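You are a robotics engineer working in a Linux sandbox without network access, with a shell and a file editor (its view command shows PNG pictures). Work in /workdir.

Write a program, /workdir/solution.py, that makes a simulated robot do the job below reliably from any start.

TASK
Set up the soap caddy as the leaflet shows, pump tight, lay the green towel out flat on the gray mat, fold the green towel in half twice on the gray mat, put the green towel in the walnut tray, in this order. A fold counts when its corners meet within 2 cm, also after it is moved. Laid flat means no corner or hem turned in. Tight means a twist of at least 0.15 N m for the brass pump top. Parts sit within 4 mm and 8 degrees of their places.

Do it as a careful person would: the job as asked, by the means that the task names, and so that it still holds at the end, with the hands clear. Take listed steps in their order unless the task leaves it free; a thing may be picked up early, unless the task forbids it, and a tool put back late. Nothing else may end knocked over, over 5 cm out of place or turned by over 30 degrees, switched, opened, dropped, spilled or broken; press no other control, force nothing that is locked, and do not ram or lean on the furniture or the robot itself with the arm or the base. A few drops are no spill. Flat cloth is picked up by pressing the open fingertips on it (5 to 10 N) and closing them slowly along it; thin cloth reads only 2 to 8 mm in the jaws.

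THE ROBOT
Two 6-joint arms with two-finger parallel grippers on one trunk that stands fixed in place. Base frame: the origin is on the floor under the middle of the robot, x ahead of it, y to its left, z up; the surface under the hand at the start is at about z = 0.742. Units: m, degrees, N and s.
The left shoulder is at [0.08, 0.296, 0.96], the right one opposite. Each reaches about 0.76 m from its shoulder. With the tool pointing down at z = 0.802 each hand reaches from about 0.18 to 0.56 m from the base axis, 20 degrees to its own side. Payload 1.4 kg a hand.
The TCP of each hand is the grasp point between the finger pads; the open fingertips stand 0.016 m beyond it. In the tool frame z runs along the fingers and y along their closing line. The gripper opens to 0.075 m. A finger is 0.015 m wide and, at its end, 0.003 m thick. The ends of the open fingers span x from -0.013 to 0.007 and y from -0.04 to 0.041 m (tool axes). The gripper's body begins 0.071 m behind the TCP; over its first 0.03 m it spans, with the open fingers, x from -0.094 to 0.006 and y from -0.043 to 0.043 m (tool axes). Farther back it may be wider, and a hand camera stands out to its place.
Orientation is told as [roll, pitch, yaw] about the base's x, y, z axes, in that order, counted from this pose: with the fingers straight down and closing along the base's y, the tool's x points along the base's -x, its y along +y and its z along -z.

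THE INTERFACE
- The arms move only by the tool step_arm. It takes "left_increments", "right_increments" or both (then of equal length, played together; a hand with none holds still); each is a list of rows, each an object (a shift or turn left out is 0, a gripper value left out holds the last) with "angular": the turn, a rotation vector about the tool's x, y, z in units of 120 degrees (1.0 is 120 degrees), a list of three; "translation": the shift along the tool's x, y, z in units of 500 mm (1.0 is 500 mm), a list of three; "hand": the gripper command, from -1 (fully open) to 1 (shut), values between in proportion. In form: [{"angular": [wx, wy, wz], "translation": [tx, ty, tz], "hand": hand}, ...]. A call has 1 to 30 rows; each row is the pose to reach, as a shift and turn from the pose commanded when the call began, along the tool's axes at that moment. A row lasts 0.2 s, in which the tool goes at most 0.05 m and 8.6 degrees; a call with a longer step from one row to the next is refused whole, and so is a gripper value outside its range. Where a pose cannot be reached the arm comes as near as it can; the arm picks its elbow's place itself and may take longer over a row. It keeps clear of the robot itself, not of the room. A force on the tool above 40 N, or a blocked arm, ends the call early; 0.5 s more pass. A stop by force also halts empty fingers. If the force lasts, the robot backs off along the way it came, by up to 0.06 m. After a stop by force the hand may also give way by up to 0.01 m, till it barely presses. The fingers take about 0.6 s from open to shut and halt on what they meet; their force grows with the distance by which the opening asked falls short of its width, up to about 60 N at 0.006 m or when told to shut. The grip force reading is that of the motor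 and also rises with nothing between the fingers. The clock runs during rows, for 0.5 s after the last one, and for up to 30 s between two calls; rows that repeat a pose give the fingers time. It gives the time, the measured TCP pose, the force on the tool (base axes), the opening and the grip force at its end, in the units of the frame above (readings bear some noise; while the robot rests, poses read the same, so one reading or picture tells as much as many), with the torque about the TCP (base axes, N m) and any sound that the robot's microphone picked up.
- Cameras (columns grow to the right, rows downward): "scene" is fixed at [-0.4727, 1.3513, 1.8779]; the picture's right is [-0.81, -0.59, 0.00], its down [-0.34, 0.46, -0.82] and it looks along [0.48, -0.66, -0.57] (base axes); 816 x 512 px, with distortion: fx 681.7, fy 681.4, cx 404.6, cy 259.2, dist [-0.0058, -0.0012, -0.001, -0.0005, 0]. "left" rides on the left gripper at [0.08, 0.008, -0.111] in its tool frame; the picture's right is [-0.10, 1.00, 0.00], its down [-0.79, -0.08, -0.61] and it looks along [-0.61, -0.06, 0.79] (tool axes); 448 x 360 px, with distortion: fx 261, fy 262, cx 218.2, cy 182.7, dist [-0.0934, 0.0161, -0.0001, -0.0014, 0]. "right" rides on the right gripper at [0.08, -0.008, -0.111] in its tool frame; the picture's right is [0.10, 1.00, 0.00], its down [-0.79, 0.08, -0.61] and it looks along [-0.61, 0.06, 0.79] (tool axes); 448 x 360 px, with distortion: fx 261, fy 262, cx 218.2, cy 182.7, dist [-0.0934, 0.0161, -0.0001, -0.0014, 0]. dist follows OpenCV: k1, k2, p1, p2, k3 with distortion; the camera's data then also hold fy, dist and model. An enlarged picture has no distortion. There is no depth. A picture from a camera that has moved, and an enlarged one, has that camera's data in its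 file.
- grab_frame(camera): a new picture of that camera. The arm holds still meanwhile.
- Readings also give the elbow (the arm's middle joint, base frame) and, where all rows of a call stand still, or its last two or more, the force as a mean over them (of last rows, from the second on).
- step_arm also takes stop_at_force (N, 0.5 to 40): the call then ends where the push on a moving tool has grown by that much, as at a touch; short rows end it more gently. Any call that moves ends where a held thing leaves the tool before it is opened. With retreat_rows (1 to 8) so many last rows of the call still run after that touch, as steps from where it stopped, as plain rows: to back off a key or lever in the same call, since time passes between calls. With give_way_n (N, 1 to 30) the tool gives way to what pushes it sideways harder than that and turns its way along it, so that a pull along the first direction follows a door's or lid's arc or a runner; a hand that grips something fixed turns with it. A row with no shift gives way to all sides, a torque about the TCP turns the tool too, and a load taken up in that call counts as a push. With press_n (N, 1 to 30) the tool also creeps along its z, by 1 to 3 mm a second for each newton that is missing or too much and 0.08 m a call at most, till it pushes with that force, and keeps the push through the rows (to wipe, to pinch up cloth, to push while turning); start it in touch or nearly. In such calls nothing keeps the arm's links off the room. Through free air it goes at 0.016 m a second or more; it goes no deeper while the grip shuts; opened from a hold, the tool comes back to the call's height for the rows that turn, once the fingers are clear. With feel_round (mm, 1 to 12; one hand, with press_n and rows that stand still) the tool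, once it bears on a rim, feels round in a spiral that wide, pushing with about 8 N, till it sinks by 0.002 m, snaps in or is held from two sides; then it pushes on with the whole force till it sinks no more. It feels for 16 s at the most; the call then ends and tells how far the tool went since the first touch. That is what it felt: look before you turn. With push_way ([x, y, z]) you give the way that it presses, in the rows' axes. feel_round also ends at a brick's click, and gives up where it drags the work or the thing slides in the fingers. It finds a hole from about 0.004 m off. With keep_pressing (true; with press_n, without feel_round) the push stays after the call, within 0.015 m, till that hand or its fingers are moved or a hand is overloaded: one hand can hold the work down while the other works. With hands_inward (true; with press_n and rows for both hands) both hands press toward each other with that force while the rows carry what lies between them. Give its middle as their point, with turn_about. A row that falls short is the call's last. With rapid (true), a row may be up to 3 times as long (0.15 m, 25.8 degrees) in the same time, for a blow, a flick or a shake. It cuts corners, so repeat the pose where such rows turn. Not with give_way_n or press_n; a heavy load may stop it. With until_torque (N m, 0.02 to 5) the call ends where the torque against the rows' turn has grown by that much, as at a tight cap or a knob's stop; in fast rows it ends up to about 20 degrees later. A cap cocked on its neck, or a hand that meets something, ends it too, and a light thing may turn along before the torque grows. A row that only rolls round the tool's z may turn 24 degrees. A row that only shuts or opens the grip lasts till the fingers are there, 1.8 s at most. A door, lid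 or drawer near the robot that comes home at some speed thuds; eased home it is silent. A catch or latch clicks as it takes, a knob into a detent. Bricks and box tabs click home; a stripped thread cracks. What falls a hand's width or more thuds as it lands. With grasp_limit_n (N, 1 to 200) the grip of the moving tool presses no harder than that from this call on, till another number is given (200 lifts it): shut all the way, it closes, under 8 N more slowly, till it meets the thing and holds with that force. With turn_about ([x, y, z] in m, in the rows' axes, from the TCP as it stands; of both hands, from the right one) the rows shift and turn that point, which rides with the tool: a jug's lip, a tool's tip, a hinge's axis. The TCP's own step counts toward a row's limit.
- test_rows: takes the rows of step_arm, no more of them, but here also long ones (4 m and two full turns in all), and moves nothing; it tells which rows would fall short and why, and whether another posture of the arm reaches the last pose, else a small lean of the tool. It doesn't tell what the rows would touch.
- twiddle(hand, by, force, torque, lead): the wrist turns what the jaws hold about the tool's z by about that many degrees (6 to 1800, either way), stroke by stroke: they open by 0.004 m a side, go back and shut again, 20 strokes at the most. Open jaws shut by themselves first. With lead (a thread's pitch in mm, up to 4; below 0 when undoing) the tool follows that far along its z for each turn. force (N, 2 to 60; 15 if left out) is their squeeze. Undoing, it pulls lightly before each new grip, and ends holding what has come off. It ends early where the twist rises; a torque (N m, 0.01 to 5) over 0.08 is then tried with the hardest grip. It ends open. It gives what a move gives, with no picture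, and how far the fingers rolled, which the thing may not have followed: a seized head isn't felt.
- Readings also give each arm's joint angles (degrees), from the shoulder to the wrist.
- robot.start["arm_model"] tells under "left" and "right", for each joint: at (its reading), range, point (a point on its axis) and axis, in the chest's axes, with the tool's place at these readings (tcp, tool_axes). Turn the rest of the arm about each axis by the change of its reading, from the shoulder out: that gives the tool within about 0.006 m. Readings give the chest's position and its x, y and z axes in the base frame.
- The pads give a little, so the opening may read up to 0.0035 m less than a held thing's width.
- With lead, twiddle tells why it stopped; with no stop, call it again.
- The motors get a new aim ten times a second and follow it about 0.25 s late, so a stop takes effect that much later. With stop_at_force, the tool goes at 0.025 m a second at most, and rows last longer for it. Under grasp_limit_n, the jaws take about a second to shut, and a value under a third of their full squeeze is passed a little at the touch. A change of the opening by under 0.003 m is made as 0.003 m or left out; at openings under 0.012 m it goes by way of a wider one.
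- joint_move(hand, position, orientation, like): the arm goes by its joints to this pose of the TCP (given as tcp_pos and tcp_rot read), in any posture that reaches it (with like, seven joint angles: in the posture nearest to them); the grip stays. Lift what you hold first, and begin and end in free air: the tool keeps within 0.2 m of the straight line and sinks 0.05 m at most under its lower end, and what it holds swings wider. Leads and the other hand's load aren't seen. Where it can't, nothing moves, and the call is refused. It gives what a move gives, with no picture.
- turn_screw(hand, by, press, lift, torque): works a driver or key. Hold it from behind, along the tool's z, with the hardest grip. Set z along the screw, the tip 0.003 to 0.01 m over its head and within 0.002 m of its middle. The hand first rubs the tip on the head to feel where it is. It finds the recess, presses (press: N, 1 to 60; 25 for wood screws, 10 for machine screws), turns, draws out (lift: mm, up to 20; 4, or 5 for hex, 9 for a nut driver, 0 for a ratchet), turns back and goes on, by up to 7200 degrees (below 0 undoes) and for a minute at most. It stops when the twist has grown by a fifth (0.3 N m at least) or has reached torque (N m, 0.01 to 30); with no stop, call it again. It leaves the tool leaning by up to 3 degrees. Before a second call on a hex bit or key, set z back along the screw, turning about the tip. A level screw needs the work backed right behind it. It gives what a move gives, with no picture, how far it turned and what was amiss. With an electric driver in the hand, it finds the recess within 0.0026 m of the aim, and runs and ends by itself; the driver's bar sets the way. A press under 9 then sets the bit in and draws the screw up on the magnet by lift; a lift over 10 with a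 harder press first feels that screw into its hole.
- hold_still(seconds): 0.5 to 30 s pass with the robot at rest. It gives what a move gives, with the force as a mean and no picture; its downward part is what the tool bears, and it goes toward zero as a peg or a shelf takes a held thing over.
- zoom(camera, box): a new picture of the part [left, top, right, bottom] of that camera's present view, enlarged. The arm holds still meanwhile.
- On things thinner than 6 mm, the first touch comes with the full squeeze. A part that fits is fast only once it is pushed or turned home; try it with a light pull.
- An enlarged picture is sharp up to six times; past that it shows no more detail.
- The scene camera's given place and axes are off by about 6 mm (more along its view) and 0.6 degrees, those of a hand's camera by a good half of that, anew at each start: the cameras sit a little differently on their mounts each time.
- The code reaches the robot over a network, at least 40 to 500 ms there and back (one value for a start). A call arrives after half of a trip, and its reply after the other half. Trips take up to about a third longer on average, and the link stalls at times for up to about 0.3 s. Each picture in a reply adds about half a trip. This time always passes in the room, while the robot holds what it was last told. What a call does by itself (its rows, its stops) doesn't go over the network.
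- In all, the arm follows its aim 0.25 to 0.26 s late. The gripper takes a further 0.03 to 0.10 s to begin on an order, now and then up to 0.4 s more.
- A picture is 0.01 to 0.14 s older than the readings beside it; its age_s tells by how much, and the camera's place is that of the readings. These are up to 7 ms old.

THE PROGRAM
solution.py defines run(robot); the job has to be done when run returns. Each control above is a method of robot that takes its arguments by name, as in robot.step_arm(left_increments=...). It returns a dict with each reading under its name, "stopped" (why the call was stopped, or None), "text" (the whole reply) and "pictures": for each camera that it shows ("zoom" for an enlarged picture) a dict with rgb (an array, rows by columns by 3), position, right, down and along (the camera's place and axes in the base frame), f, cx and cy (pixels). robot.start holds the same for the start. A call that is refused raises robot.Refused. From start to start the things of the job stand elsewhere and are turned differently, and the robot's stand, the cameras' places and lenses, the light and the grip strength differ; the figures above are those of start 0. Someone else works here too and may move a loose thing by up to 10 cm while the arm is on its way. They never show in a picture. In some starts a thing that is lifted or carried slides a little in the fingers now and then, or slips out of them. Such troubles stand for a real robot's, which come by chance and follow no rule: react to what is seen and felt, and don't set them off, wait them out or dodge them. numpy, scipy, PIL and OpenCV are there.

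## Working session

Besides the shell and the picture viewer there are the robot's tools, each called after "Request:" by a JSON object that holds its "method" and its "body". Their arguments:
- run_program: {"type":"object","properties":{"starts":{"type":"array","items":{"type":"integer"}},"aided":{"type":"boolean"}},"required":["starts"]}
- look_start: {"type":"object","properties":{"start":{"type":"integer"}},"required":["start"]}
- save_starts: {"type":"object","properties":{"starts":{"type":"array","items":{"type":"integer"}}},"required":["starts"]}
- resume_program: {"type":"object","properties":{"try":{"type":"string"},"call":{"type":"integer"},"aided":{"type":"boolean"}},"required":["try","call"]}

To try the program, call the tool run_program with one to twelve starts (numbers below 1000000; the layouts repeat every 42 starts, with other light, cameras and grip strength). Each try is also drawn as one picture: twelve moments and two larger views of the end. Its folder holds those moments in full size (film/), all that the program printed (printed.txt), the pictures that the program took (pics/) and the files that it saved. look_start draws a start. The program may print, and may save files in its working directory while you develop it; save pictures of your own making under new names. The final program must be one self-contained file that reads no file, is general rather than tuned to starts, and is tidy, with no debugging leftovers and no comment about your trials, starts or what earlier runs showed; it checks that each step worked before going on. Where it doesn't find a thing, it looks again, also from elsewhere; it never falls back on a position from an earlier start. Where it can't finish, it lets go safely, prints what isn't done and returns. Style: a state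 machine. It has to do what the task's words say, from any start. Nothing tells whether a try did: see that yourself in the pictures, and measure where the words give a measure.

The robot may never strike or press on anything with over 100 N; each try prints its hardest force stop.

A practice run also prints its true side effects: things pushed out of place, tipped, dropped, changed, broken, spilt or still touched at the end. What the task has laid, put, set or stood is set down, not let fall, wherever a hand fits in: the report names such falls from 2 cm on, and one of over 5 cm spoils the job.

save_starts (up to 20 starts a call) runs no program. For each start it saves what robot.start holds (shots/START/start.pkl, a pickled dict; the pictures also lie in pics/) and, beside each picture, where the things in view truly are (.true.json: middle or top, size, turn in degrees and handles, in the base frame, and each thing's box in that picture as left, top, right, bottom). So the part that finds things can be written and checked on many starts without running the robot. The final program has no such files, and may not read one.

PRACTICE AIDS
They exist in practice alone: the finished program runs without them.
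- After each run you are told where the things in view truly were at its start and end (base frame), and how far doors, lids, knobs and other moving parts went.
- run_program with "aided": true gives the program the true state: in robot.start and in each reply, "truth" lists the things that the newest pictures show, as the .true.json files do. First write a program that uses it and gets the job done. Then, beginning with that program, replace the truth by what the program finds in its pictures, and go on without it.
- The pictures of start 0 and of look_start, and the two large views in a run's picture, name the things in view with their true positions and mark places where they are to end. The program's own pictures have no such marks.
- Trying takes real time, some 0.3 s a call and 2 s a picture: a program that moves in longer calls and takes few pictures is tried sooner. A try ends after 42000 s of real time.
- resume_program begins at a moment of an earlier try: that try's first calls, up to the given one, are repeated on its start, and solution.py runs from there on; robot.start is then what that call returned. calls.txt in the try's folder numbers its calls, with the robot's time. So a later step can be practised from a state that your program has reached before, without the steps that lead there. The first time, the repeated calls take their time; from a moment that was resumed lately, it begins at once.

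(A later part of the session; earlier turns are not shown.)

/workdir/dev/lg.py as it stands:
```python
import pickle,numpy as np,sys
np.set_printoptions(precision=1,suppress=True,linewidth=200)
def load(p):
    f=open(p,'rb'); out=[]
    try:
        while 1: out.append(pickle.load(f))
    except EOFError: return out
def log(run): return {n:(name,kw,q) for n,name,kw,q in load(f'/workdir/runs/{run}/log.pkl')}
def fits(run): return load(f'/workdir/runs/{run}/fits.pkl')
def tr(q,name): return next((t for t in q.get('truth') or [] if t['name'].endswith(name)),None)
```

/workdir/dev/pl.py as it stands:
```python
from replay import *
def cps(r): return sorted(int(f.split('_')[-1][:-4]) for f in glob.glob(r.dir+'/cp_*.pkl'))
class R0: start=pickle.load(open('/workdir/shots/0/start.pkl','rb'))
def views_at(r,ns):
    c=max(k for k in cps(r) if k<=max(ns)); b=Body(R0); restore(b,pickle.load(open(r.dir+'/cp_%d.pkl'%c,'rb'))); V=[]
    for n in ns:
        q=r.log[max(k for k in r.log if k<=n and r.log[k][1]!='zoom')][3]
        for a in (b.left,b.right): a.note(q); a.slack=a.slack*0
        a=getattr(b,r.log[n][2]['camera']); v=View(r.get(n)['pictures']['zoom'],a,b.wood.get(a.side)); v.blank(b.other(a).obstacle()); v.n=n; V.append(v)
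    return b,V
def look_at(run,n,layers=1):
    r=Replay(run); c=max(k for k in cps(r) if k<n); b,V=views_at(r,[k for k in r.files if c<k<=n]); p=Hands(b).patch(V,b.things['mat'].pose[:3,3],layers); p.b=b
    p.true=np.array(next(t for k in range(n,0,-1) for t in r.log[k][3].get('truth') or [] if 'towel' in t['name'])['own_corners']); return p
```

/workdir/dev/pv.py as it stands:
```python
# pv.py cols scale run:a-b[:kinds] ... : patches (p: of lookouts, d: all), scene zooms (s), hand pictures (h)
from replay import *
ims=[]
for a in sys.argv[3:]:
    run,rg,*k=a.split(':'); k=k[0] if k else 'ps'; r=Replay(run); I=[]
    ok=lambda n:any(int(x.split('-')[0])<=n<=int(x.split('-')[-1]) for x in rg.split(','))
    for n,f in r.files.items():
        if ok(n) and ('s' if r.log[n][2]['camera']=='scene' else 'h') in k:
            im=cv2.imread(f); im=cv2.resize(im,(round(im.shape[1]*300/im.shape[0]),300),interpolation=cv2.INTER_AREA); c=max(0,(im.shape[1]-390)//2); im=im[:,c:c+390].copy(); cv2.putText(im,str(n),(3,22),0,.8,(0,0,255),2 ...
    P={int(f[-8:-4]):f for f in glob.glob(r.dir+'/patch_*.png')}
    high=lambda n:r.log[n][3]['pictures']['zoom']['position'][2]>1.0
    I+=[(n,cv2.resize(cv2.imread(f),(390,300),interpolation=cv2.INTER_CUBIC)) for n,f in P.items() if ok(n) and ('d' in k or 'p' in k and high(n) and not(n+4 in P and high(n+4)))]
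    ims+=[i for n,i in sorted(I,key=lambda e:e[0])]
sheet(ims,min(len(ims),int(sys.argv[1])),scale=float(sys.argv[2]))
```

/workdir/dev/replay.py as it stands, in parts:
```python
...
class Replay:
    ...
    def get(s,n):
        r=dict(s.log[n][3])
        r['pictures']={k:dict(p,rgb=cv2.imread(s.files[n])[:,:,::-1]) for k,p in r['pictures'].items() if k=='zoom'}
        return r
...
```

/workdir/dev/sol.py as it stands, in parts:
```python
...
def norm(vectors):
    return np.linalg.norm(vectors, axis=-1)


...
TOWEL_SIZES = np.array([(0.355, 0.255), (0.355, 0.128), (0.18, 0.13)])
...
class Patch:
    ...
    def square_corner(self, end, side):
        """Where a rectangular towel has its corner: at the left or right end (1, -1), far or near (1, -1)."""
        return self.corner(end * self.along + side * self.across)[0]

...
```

View /workdir/dev/a.png

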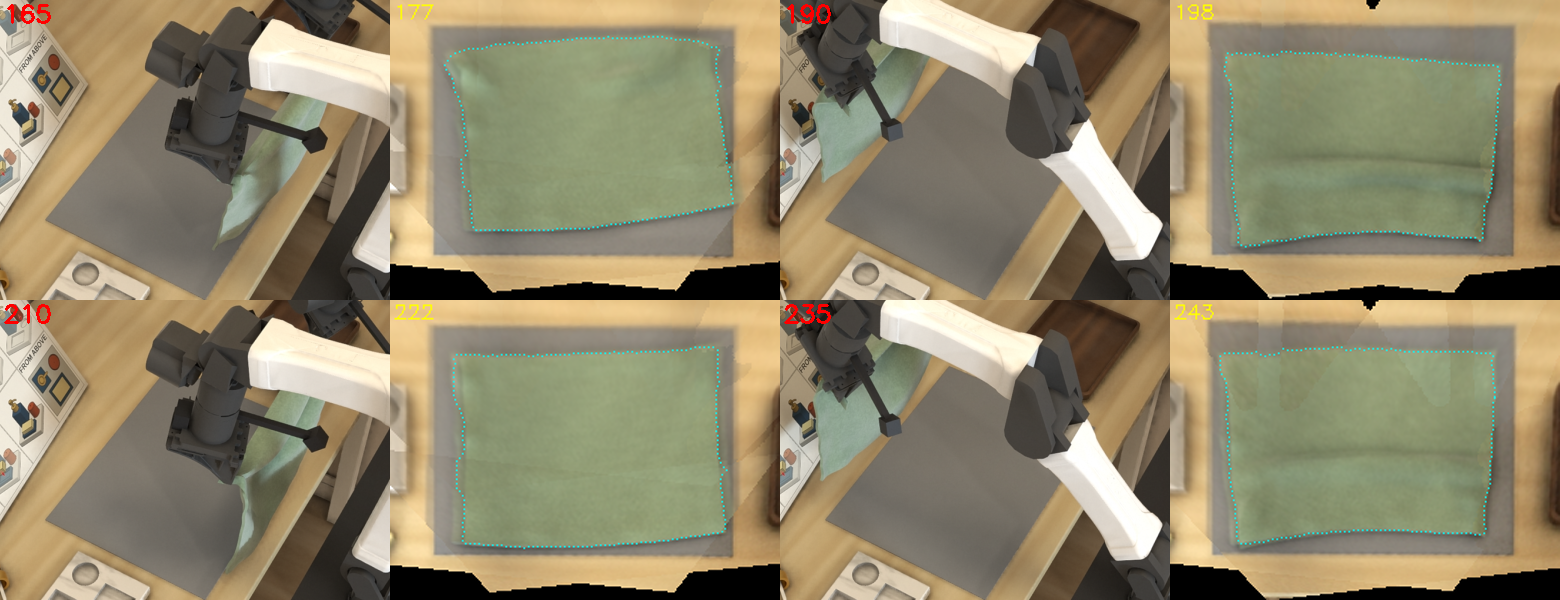

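```bash
cd /workdir/dev; export OMP_NUM_THREADS=1; cat > held.py <<'E'
# held.py runs... : which true corners the hands held after each stretch
from lg import *
import re
for run in sys.argv[1:]:
    L=log(run); out=[]
    for m in re.finditer(r'(?:--|!!) (\d+) (stretched ([\d.]+)|look f0 a([\d.]+))',open(f'/workdir/runs/{run}/out.txt').read()):
        if m[4]: out.append('| a'+m[4]+' |'); continue
        r=L[int(m[1])][2]; t=tr(r,'towel'); c=np.array(t['own_corners']); s=m[3]+':'
        for side in ('left','right'):
            d=np.linalg.norm(c-np.array(r[side+'_tcp_pos'])+[0,0,.012],axis=1); s+='%d/%.0f '%(d.argmin(),d.min()*1e3)
        out.append(s)
    print(run,*out)
E
python held.py 050_start0 050_start5 051_start{5,18,19,22,30}
cat > flat.py <<'E'
from pl import *
import re
for run in sys.argv[1:]:
    for m in re.finditer(r'!! (\d+) look f0 a([\d.]+)',open(f'/workdir/runs/{run}/out.txt').read()):
        if float(m[2])<.8: continue
        n=int(m[1]); p=look_at(run,n); r=Replay(run); t=next(t for k in range(n,0,-1) for t in r.log[k][3].get('truth') or [] if 'towel' in t['name'])
        half,axes=TOWEL_SIZES[0]/2,np.array([p.along,p.across]); signs=np.array([(1,1),(1,-1),(-1,-1),(-1,1)])
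        C=np.array([p.square_corner(*s) for s in signs]); short=(half-(C-p.middle)@axes.T*signs).sum(-1)/2**.5; beyond=(np.abs((p.outline-p.middle)@axes.T)-half).max(-1)
        print(run,n,m[2],'true',t['lies_open'],t['top_z'],'short',(short*1e3).round(),'beyond',round(beyond.min()*1e3),round(beyond.max()*1e3),'sides',(norm(C-np.roll(C,1,0))*1e3).round(),'off',(cdist(C[:,:2],p.true[:,:2]).min(1)*1e3).round(),'z',((p.true[:,2]-.742)*1e3).round())
E
python flat.py 050_start0 050_start5 051_start{5,18,22,30}
```

```text
050_start0 | a0.27 | | a0.18 | | a0.57 | | a0.98 |
050_start5 | a0.25 | | a0.26 | | a0.37 | | a0.32 | | a0.57 | | a0.54 | | a0.51 | | a0.44 | | a0.58 |
051_start5 | a0.25 | | a0.22 | 0.414:1/22 3/32  | a0.51 | 0.421:1/28 3/17  | a0.52 | | a0.98 |
051_start18 | a0.26 | 0.267:1/21 0/136  0.396:1/20 3/40  | a0.44 | 0.366:3/35 1/12  0.398:3/33 1/18  | a0.58 | | a0.39 | 0.304:2/26 3/39  0.357:2/29 0/19  0.375:2/26 0/18  | a0.63 | 0.385:3/71 1/21  | a0.44 | | a0.73 | | a0.96 |
051_start19 | a0.26 | 0.218:0/13 2/138  | a0.32 | | a0.32 | | a0.32 | | a0.31 | | a0.32 | | a0.31 | | a0.31 | 0.341:3/39 1/19  0.333:3/52 1/25 
051_start22 | a0.31 | 0.261:3/15 2/103  0.422:3/18 1/28  | a0.38 | 0.315:1/51 3/14  0.303:1/51 3/86  0.294:2/16 0/68  0.416:2/11 0/26  | a0.56 | | a0.94 | | a0.87 | | a0.98 |
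051_start30 | a0.30 | 0.192:3/18 1/120  | a0.38 | | a0.38 | 0.423:3/16 1/33  | a0.53 | | a0.93 | | a0.92 | | a0.97 | | a0.94 |
050_start0 211 0.98 true 0.97 0.759 short [-8.  9.  8.  3.] beyond -7 8 sides [351. 251. 350. 251.] off [10.  5.  3.  1.] z [15.  3.  3.  4.]
051_start5 201 0.98 true 0.98 0.754 short [3. 7. 9. 5.] beyond -9 9 sides [334. 253. 351. 248.] off [8. 5. 3. 3.] z [3. 5. 5. 3.]
051_start18 347 0.96 true 0.97 0.754 short [12.  4.  4.  5.] beyond -12 5 sides [355. 239. 340. 251.] off [2. 4. 6. 3.] z [4. 4. 6. 3.]
051_start22 233 0.94 true 0.94 0.766 short [ 9. 22. 12.  8.] beyond -17 11 sides [329. 242. 341. 235.] off [1. 8. 8. 1.] z [ 3. 24.  3.  3.]
051_start22 253 0.87 true 0.85 0.776 short [15. 14. 15.  4.] beyond -26 4 sides [346. 240. 329. 237.] off [ 2.  5. 12. 22.] z [ 7. 13.  3.  3.]
051_start22 273 0.98 true 0.96 0.753 short [-5.  9.  8.  5.] beyond -8 13 sides [342. 254. 352. 248.] off [8. 4. 9. 3.] z [ 3. 11.  7.  3.]
051_start30 177 0.93 true 0.92 0.764 short [ 9. 17. 10. 24.] beyond -21 7 sides [354. 231. 343. 209.] off [ 5.  3. 12. 29.] z [5. 3. 3. 3.]
051_start30 198 0.92 true 0.91 0.761 short [ 4. 10. 13. 13.] beyond -20 10 sides [361. 254. 322. 229.] off [10.  6.  8.  6.] z [5. 5. 3. 3.]
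051_start30 222 0.97 true 0.98 0.753 short [ 2.  9. 10.  4.] beyond -13 5 sides [349. 249. 345. 242.] off [ 5.  4. 10.  9.] z [6. 3. 3. 3.]
051_start30 243 0.94 true 0.94 0.76 short [ 3.  7.  9. 10.] beyond -15 6 sides [360. 253. 327. 239.] off [11.  6.  7.  6.] z [4. 3. 4. 3.]
```

```bash
cd /workdir/dev; export OMP_NUM_THREADS=1; python - <<'E'
from lg import *
import re
mm=lambda v:str((np.array(v)*1e3).round().astype(int).tolist()).replace(' ','')
for run in ['050_start0']+['051_start%d'%s for s in (5,18,22,30)]:
    L=log(run)
    for m in re.finditer(r'-- (\d+) hang',open(f'/workdir/runs/{run}/out.txt').read()):
        n=int(m[1]); mat=np.array(tr(L[n][2],'mat').get('centre',tr(L[n][2],'mat').get('top')))
        s=run[4:]+' %d'%n
        for k in (n,n+2,n+5):
            if k not in L: continue
            c=np.array(tr(L[k][2],'towel')['own_corners'])-mat
            if k==n: o=np.argsort(c[:,2]); o=np.r_[sorted(o[:2],key=lambda i:-c[i,1]),sorted(o[2:],key=lambda i:-c[i,1])]
            s+=' | '+(mm(c[o[:2]])+mm(c[o[2:],0]) if k==n else mm(c[o,0]))+(' %.2f'%tr(L[k][2],'towel')['lies_open'] if k>n else '')
        print(s)
E
```

```text
start0 198 | [[-143,172,34],[-119,-177,33]][-104,-104] | [-108,-108,134,138] 0.91 | [-111,-110,136,144] 0.97
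start5 188 | [[-163,178,31],[-147,-164,22]][-148,-145] | [-138,-143,110,107] 0.94 | [-140,-143,109,105] 0.98
start18 189 | [[-136,130,113],[-115,-1,123]][-116,-135] | [20,53,136,118] 0.38 | [18,53,140,125] 0.41
start18 310 | [[-141,161,186],[-213,-116,47]][-170,-110] | [75,-104,45,141] 0.67 | [72,-105,42,143] 0.71
start18 334 | [[168,180,81],[218,-170,59]][135,135] | [116,141,-105,-106] 0.89 | [120,143,-121,-111] 0.97
start18 358 | [[-132,165,33],[-167,-183,40]][-108,-119] | [-109,-118,135,131] 0.92 | [-108,-120,146,134] 0.98
start22 220 | [[-208,158,61],[-154,-177,51]][-138,-137] | [-114,-99,106,111] 0.85 | [-115,-101,125,140] 0.94
start22 244 | [[158,182,72],[166,-170,72]][119,100] | [97,86,-129,-140] 0.79 | [104,87,-139,-140] 0.85
start22 264 | [[-214,178,42],[-152,-168,41]][-131,-155] | [-133,-144,114,94] 0.92 | [-133,-144,117,110] 0.96
start30 164 | [[-162,146,42],[-158,-201,81]][-143,-174] | [-122,-84,107,86] 0.84 | [-124,-86,109,95] 0.92
start30 189 | [[175,177,68],[173,-177,80]][100,121] | [102,97,-146,-125] 0.86 | [106,97,-147,-137] 0.91
start30 209 | [[-228,166,40],[-180,-185,54]][-144,-132] | [-140,-124,108,121] 0.93 | [-141,-124,109,126] 0.98
start30 234 | [[184,188,96],[173,-164,70]][104,120] | [102,114,-142,-123] 0.88 | [103,115,-147,-131] 0.94
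start30 254 | [[-217,164,26],[-170,-183,57]][-152,-136] | [-144,-98,109,122] 0.93 | [-144,-100,109,129] 0.98
```

```bash
cd /workdir/dev; export OMP_NUM_THREADS=1; python - <<'E'
from lg import *
import glob,os
for d in sorted(glob.glob('/workdir/runs/*')):
    if not os.path.exists(d+'/log.pkl'): continue
    L=log(os.path.basename(d)); last={}
    for n,(name,kw,r) in L.items():
        for t in r.get('truth') or []:
            k=t['name'].split()[-1]
            if k in ('mat','tray','caddy','leaflet','stand') or k=='towel' and n<80 and 'resume' not in d:
                c=np.array(t.get('centre',t.get('top')))
                if k in last and np.linalg.norm(c-last[k])>.015 and (k!='towel' or last[k][1]<-.2 and c[1]<-.1): print(os.path.basename(d),n,k,((c-last[k])*1e3).round(),end='; ')
                last[k]=c
E
echo; grep -h -o "Setback.*" ../runs/051_start{5,37}/out.txt | uniq -c | head; python pv.py 5 .8 051_start5:85-113:d 051_start37:85-104:d 051_start19:119-124:d
```

```text
      1 Setback in "shake the towel out": the left hand cannot get at the towel
      2 Setback in "look at the towel": the left arm was stopped on its way
      1 Setback in "shake the towel out": the hands would meet
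      7 Setback in "look at the towel": the hands would meetTraceback (most recent call last):
  File "<stdin>", line 5, in <module>
  File "/workdir/dev/lg.py", line 8, in log
    def log(run): return {n:(name,kw,q) for n,name,kw,q in load(f'/workdir/runs/{run}/log.pkl')}
                                            ^^^^^^^^^^^
ValueError: too many values to unpack (expected 4)
```

View /workdir/dev/a.png

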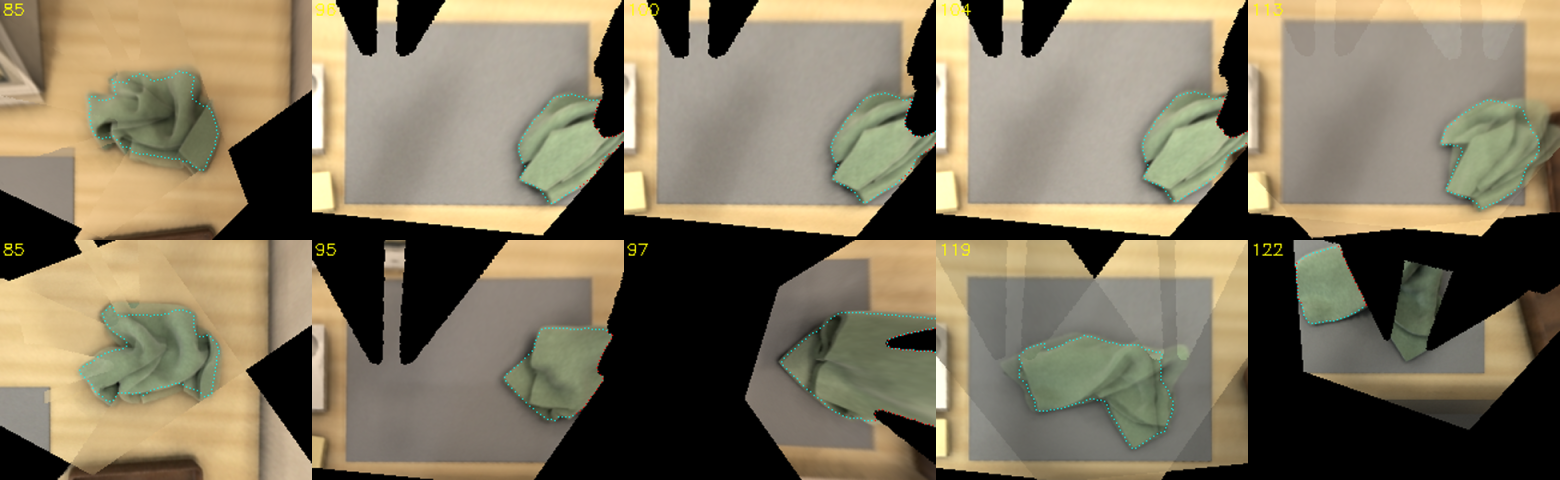

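```bash
cd /workdir/dev; export OMP_NUM_THREADS=1; python - <<'E'
from lg import *
import glob,os
for d in sorted(glob.glob('/workdir/runs/*')):
    try: L=log(os.path.basename(d))
    except Exception: continue
    last={}; lw={}
    for n,(name,kw,r) in L.items():
        if name!='step_arm' and n: continue
        for t in r.get('truth') or []:
            k=t['name'].split()[-1]; c=np.array(t.get('centre',t.get('top')))
            far=min(np.linalg.norm(c-r[s+'_tcp_pos']) for s in ('left','right'))
            op=min(r[s+'_grip_width'] for s in ('left','right'))>.012
            if k in last and np.linalg.norm(c-last[k])>.02 and abs(c[2]-last[k][2])<.004 and far>.05 and lw[k][0]>.05 and op and lw[k][1]: print(os.path.basename(d),n,k,((c-last[k])*1e3).round()[:2],end='; ')
            last[k]=c; lw[k]=far,op
E
echo; grep -n "class Chart" -A45 src/30_vision.py; grep -n "^def usual_freedom" -A12 src/30_vision.py
```

```text
014_start0 36 bottle [41. 37.]; 024_start23 181 candle [ 6. 20.]; 024_start23 184 candle [13. 44.]; 027_start19 36 bottle [43. 35.]; 027_start19 39 bottle [26. 21.]; 
244:class Chart:
245-    """A grid on a level plane, onto which pictures are laid."""
246-
247-    def __init__(self, low, high, height, cell):
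248-        self.low, self.height, self.cell = np.array(low, float), height, cell
249-        x, y = np.meshgrid(np.arange(low[0], high[0], cell), np.arange(low[1], high[1], cell))
250-        self.points = np.stack([x, y, np.full(x.shape, height)], -1)
251-
252-    def place(self, cells):
253-        cells = np.asarray(cells, float)
254-        return np.concatenate([self.low + cells * self.cell, np.full(cells.shape[:-1] + (1,), self.height)], -1)
255-
256-    def cells(self, places):
257-        return (places[..., :2] - self.low) / self.cell
258-
259-    def votes(self, views, colour, solids=()):
260-        """For each cell, how many pictures show the colour there, and how many show the cell at all."""
261-        total, count = np.zeros((2,) + self.points.shape[:2], np.float32)
262-        for view in views:
263-            seen = view.shows(self.points, solids)
264-            total += sample(view.likeness(colour), view.project(self.points)) * seen
265-            count += seen
266-        return total, count
267-
268-    def patches(self, views, colour, width, number, solids=()):
269-        """The likeliest middles of a patch of this colour and width."""
270-        total, count = self.votes(views, colour, solids)
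271-        share = total / (count + 0.5)
272-        score = blur(share, 0.3 * width / self.cell) - 0.7 * blur(share, 0.8 * width / self.cell)
273-        found = []
274-        for _ in range(number):
275-            _, top, _, cell = cv2.minMaxLoc(score)
276-            if top > 0.03:
277-                found.append(self.place(cell))
278-            cv2.circle(score, cell, int(0.8 * width / self.cell), -1.0, -1)
279-        return found
280-
281-
282-# ---------------------------------------------------------------- fitting
283-
284-def firmness(spread, axes=np.eye(3)):
285-    """Inverse covariance of a pose from its spread along and about these axes."""
286-    frame = np.kron(np.eye(2), axes)
287-    return frame @ np.diag(1 / np.square(spread)) @ frame.T
288-
289-
297:def usual_freedom(thing):
298-    """How firmly a thing at rest keeps its pose in a fit."""
299-    if thing.name == 'candle' and abs(thing.pose[2, 2]) > 0.9:
300-        return firmness([0.02, 0.02, 0.0001, 0.001, 0.001, 0.001])
301-    return ROLLING if thing.name == 'pump' else ON_TABLE
302-
303-
304-def fingertip_marks(views):
305-    """Where one hand's open fingertips show in whole views, as (tool point, pixel) pairs."""
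306-    first = views[0]
307-    steady = np.percentile([view.rgb.mean(-1) for view in views], 75, axis=0).astype(np.float32)
308-    marks = []
309-    for way in (-1, 1):
```

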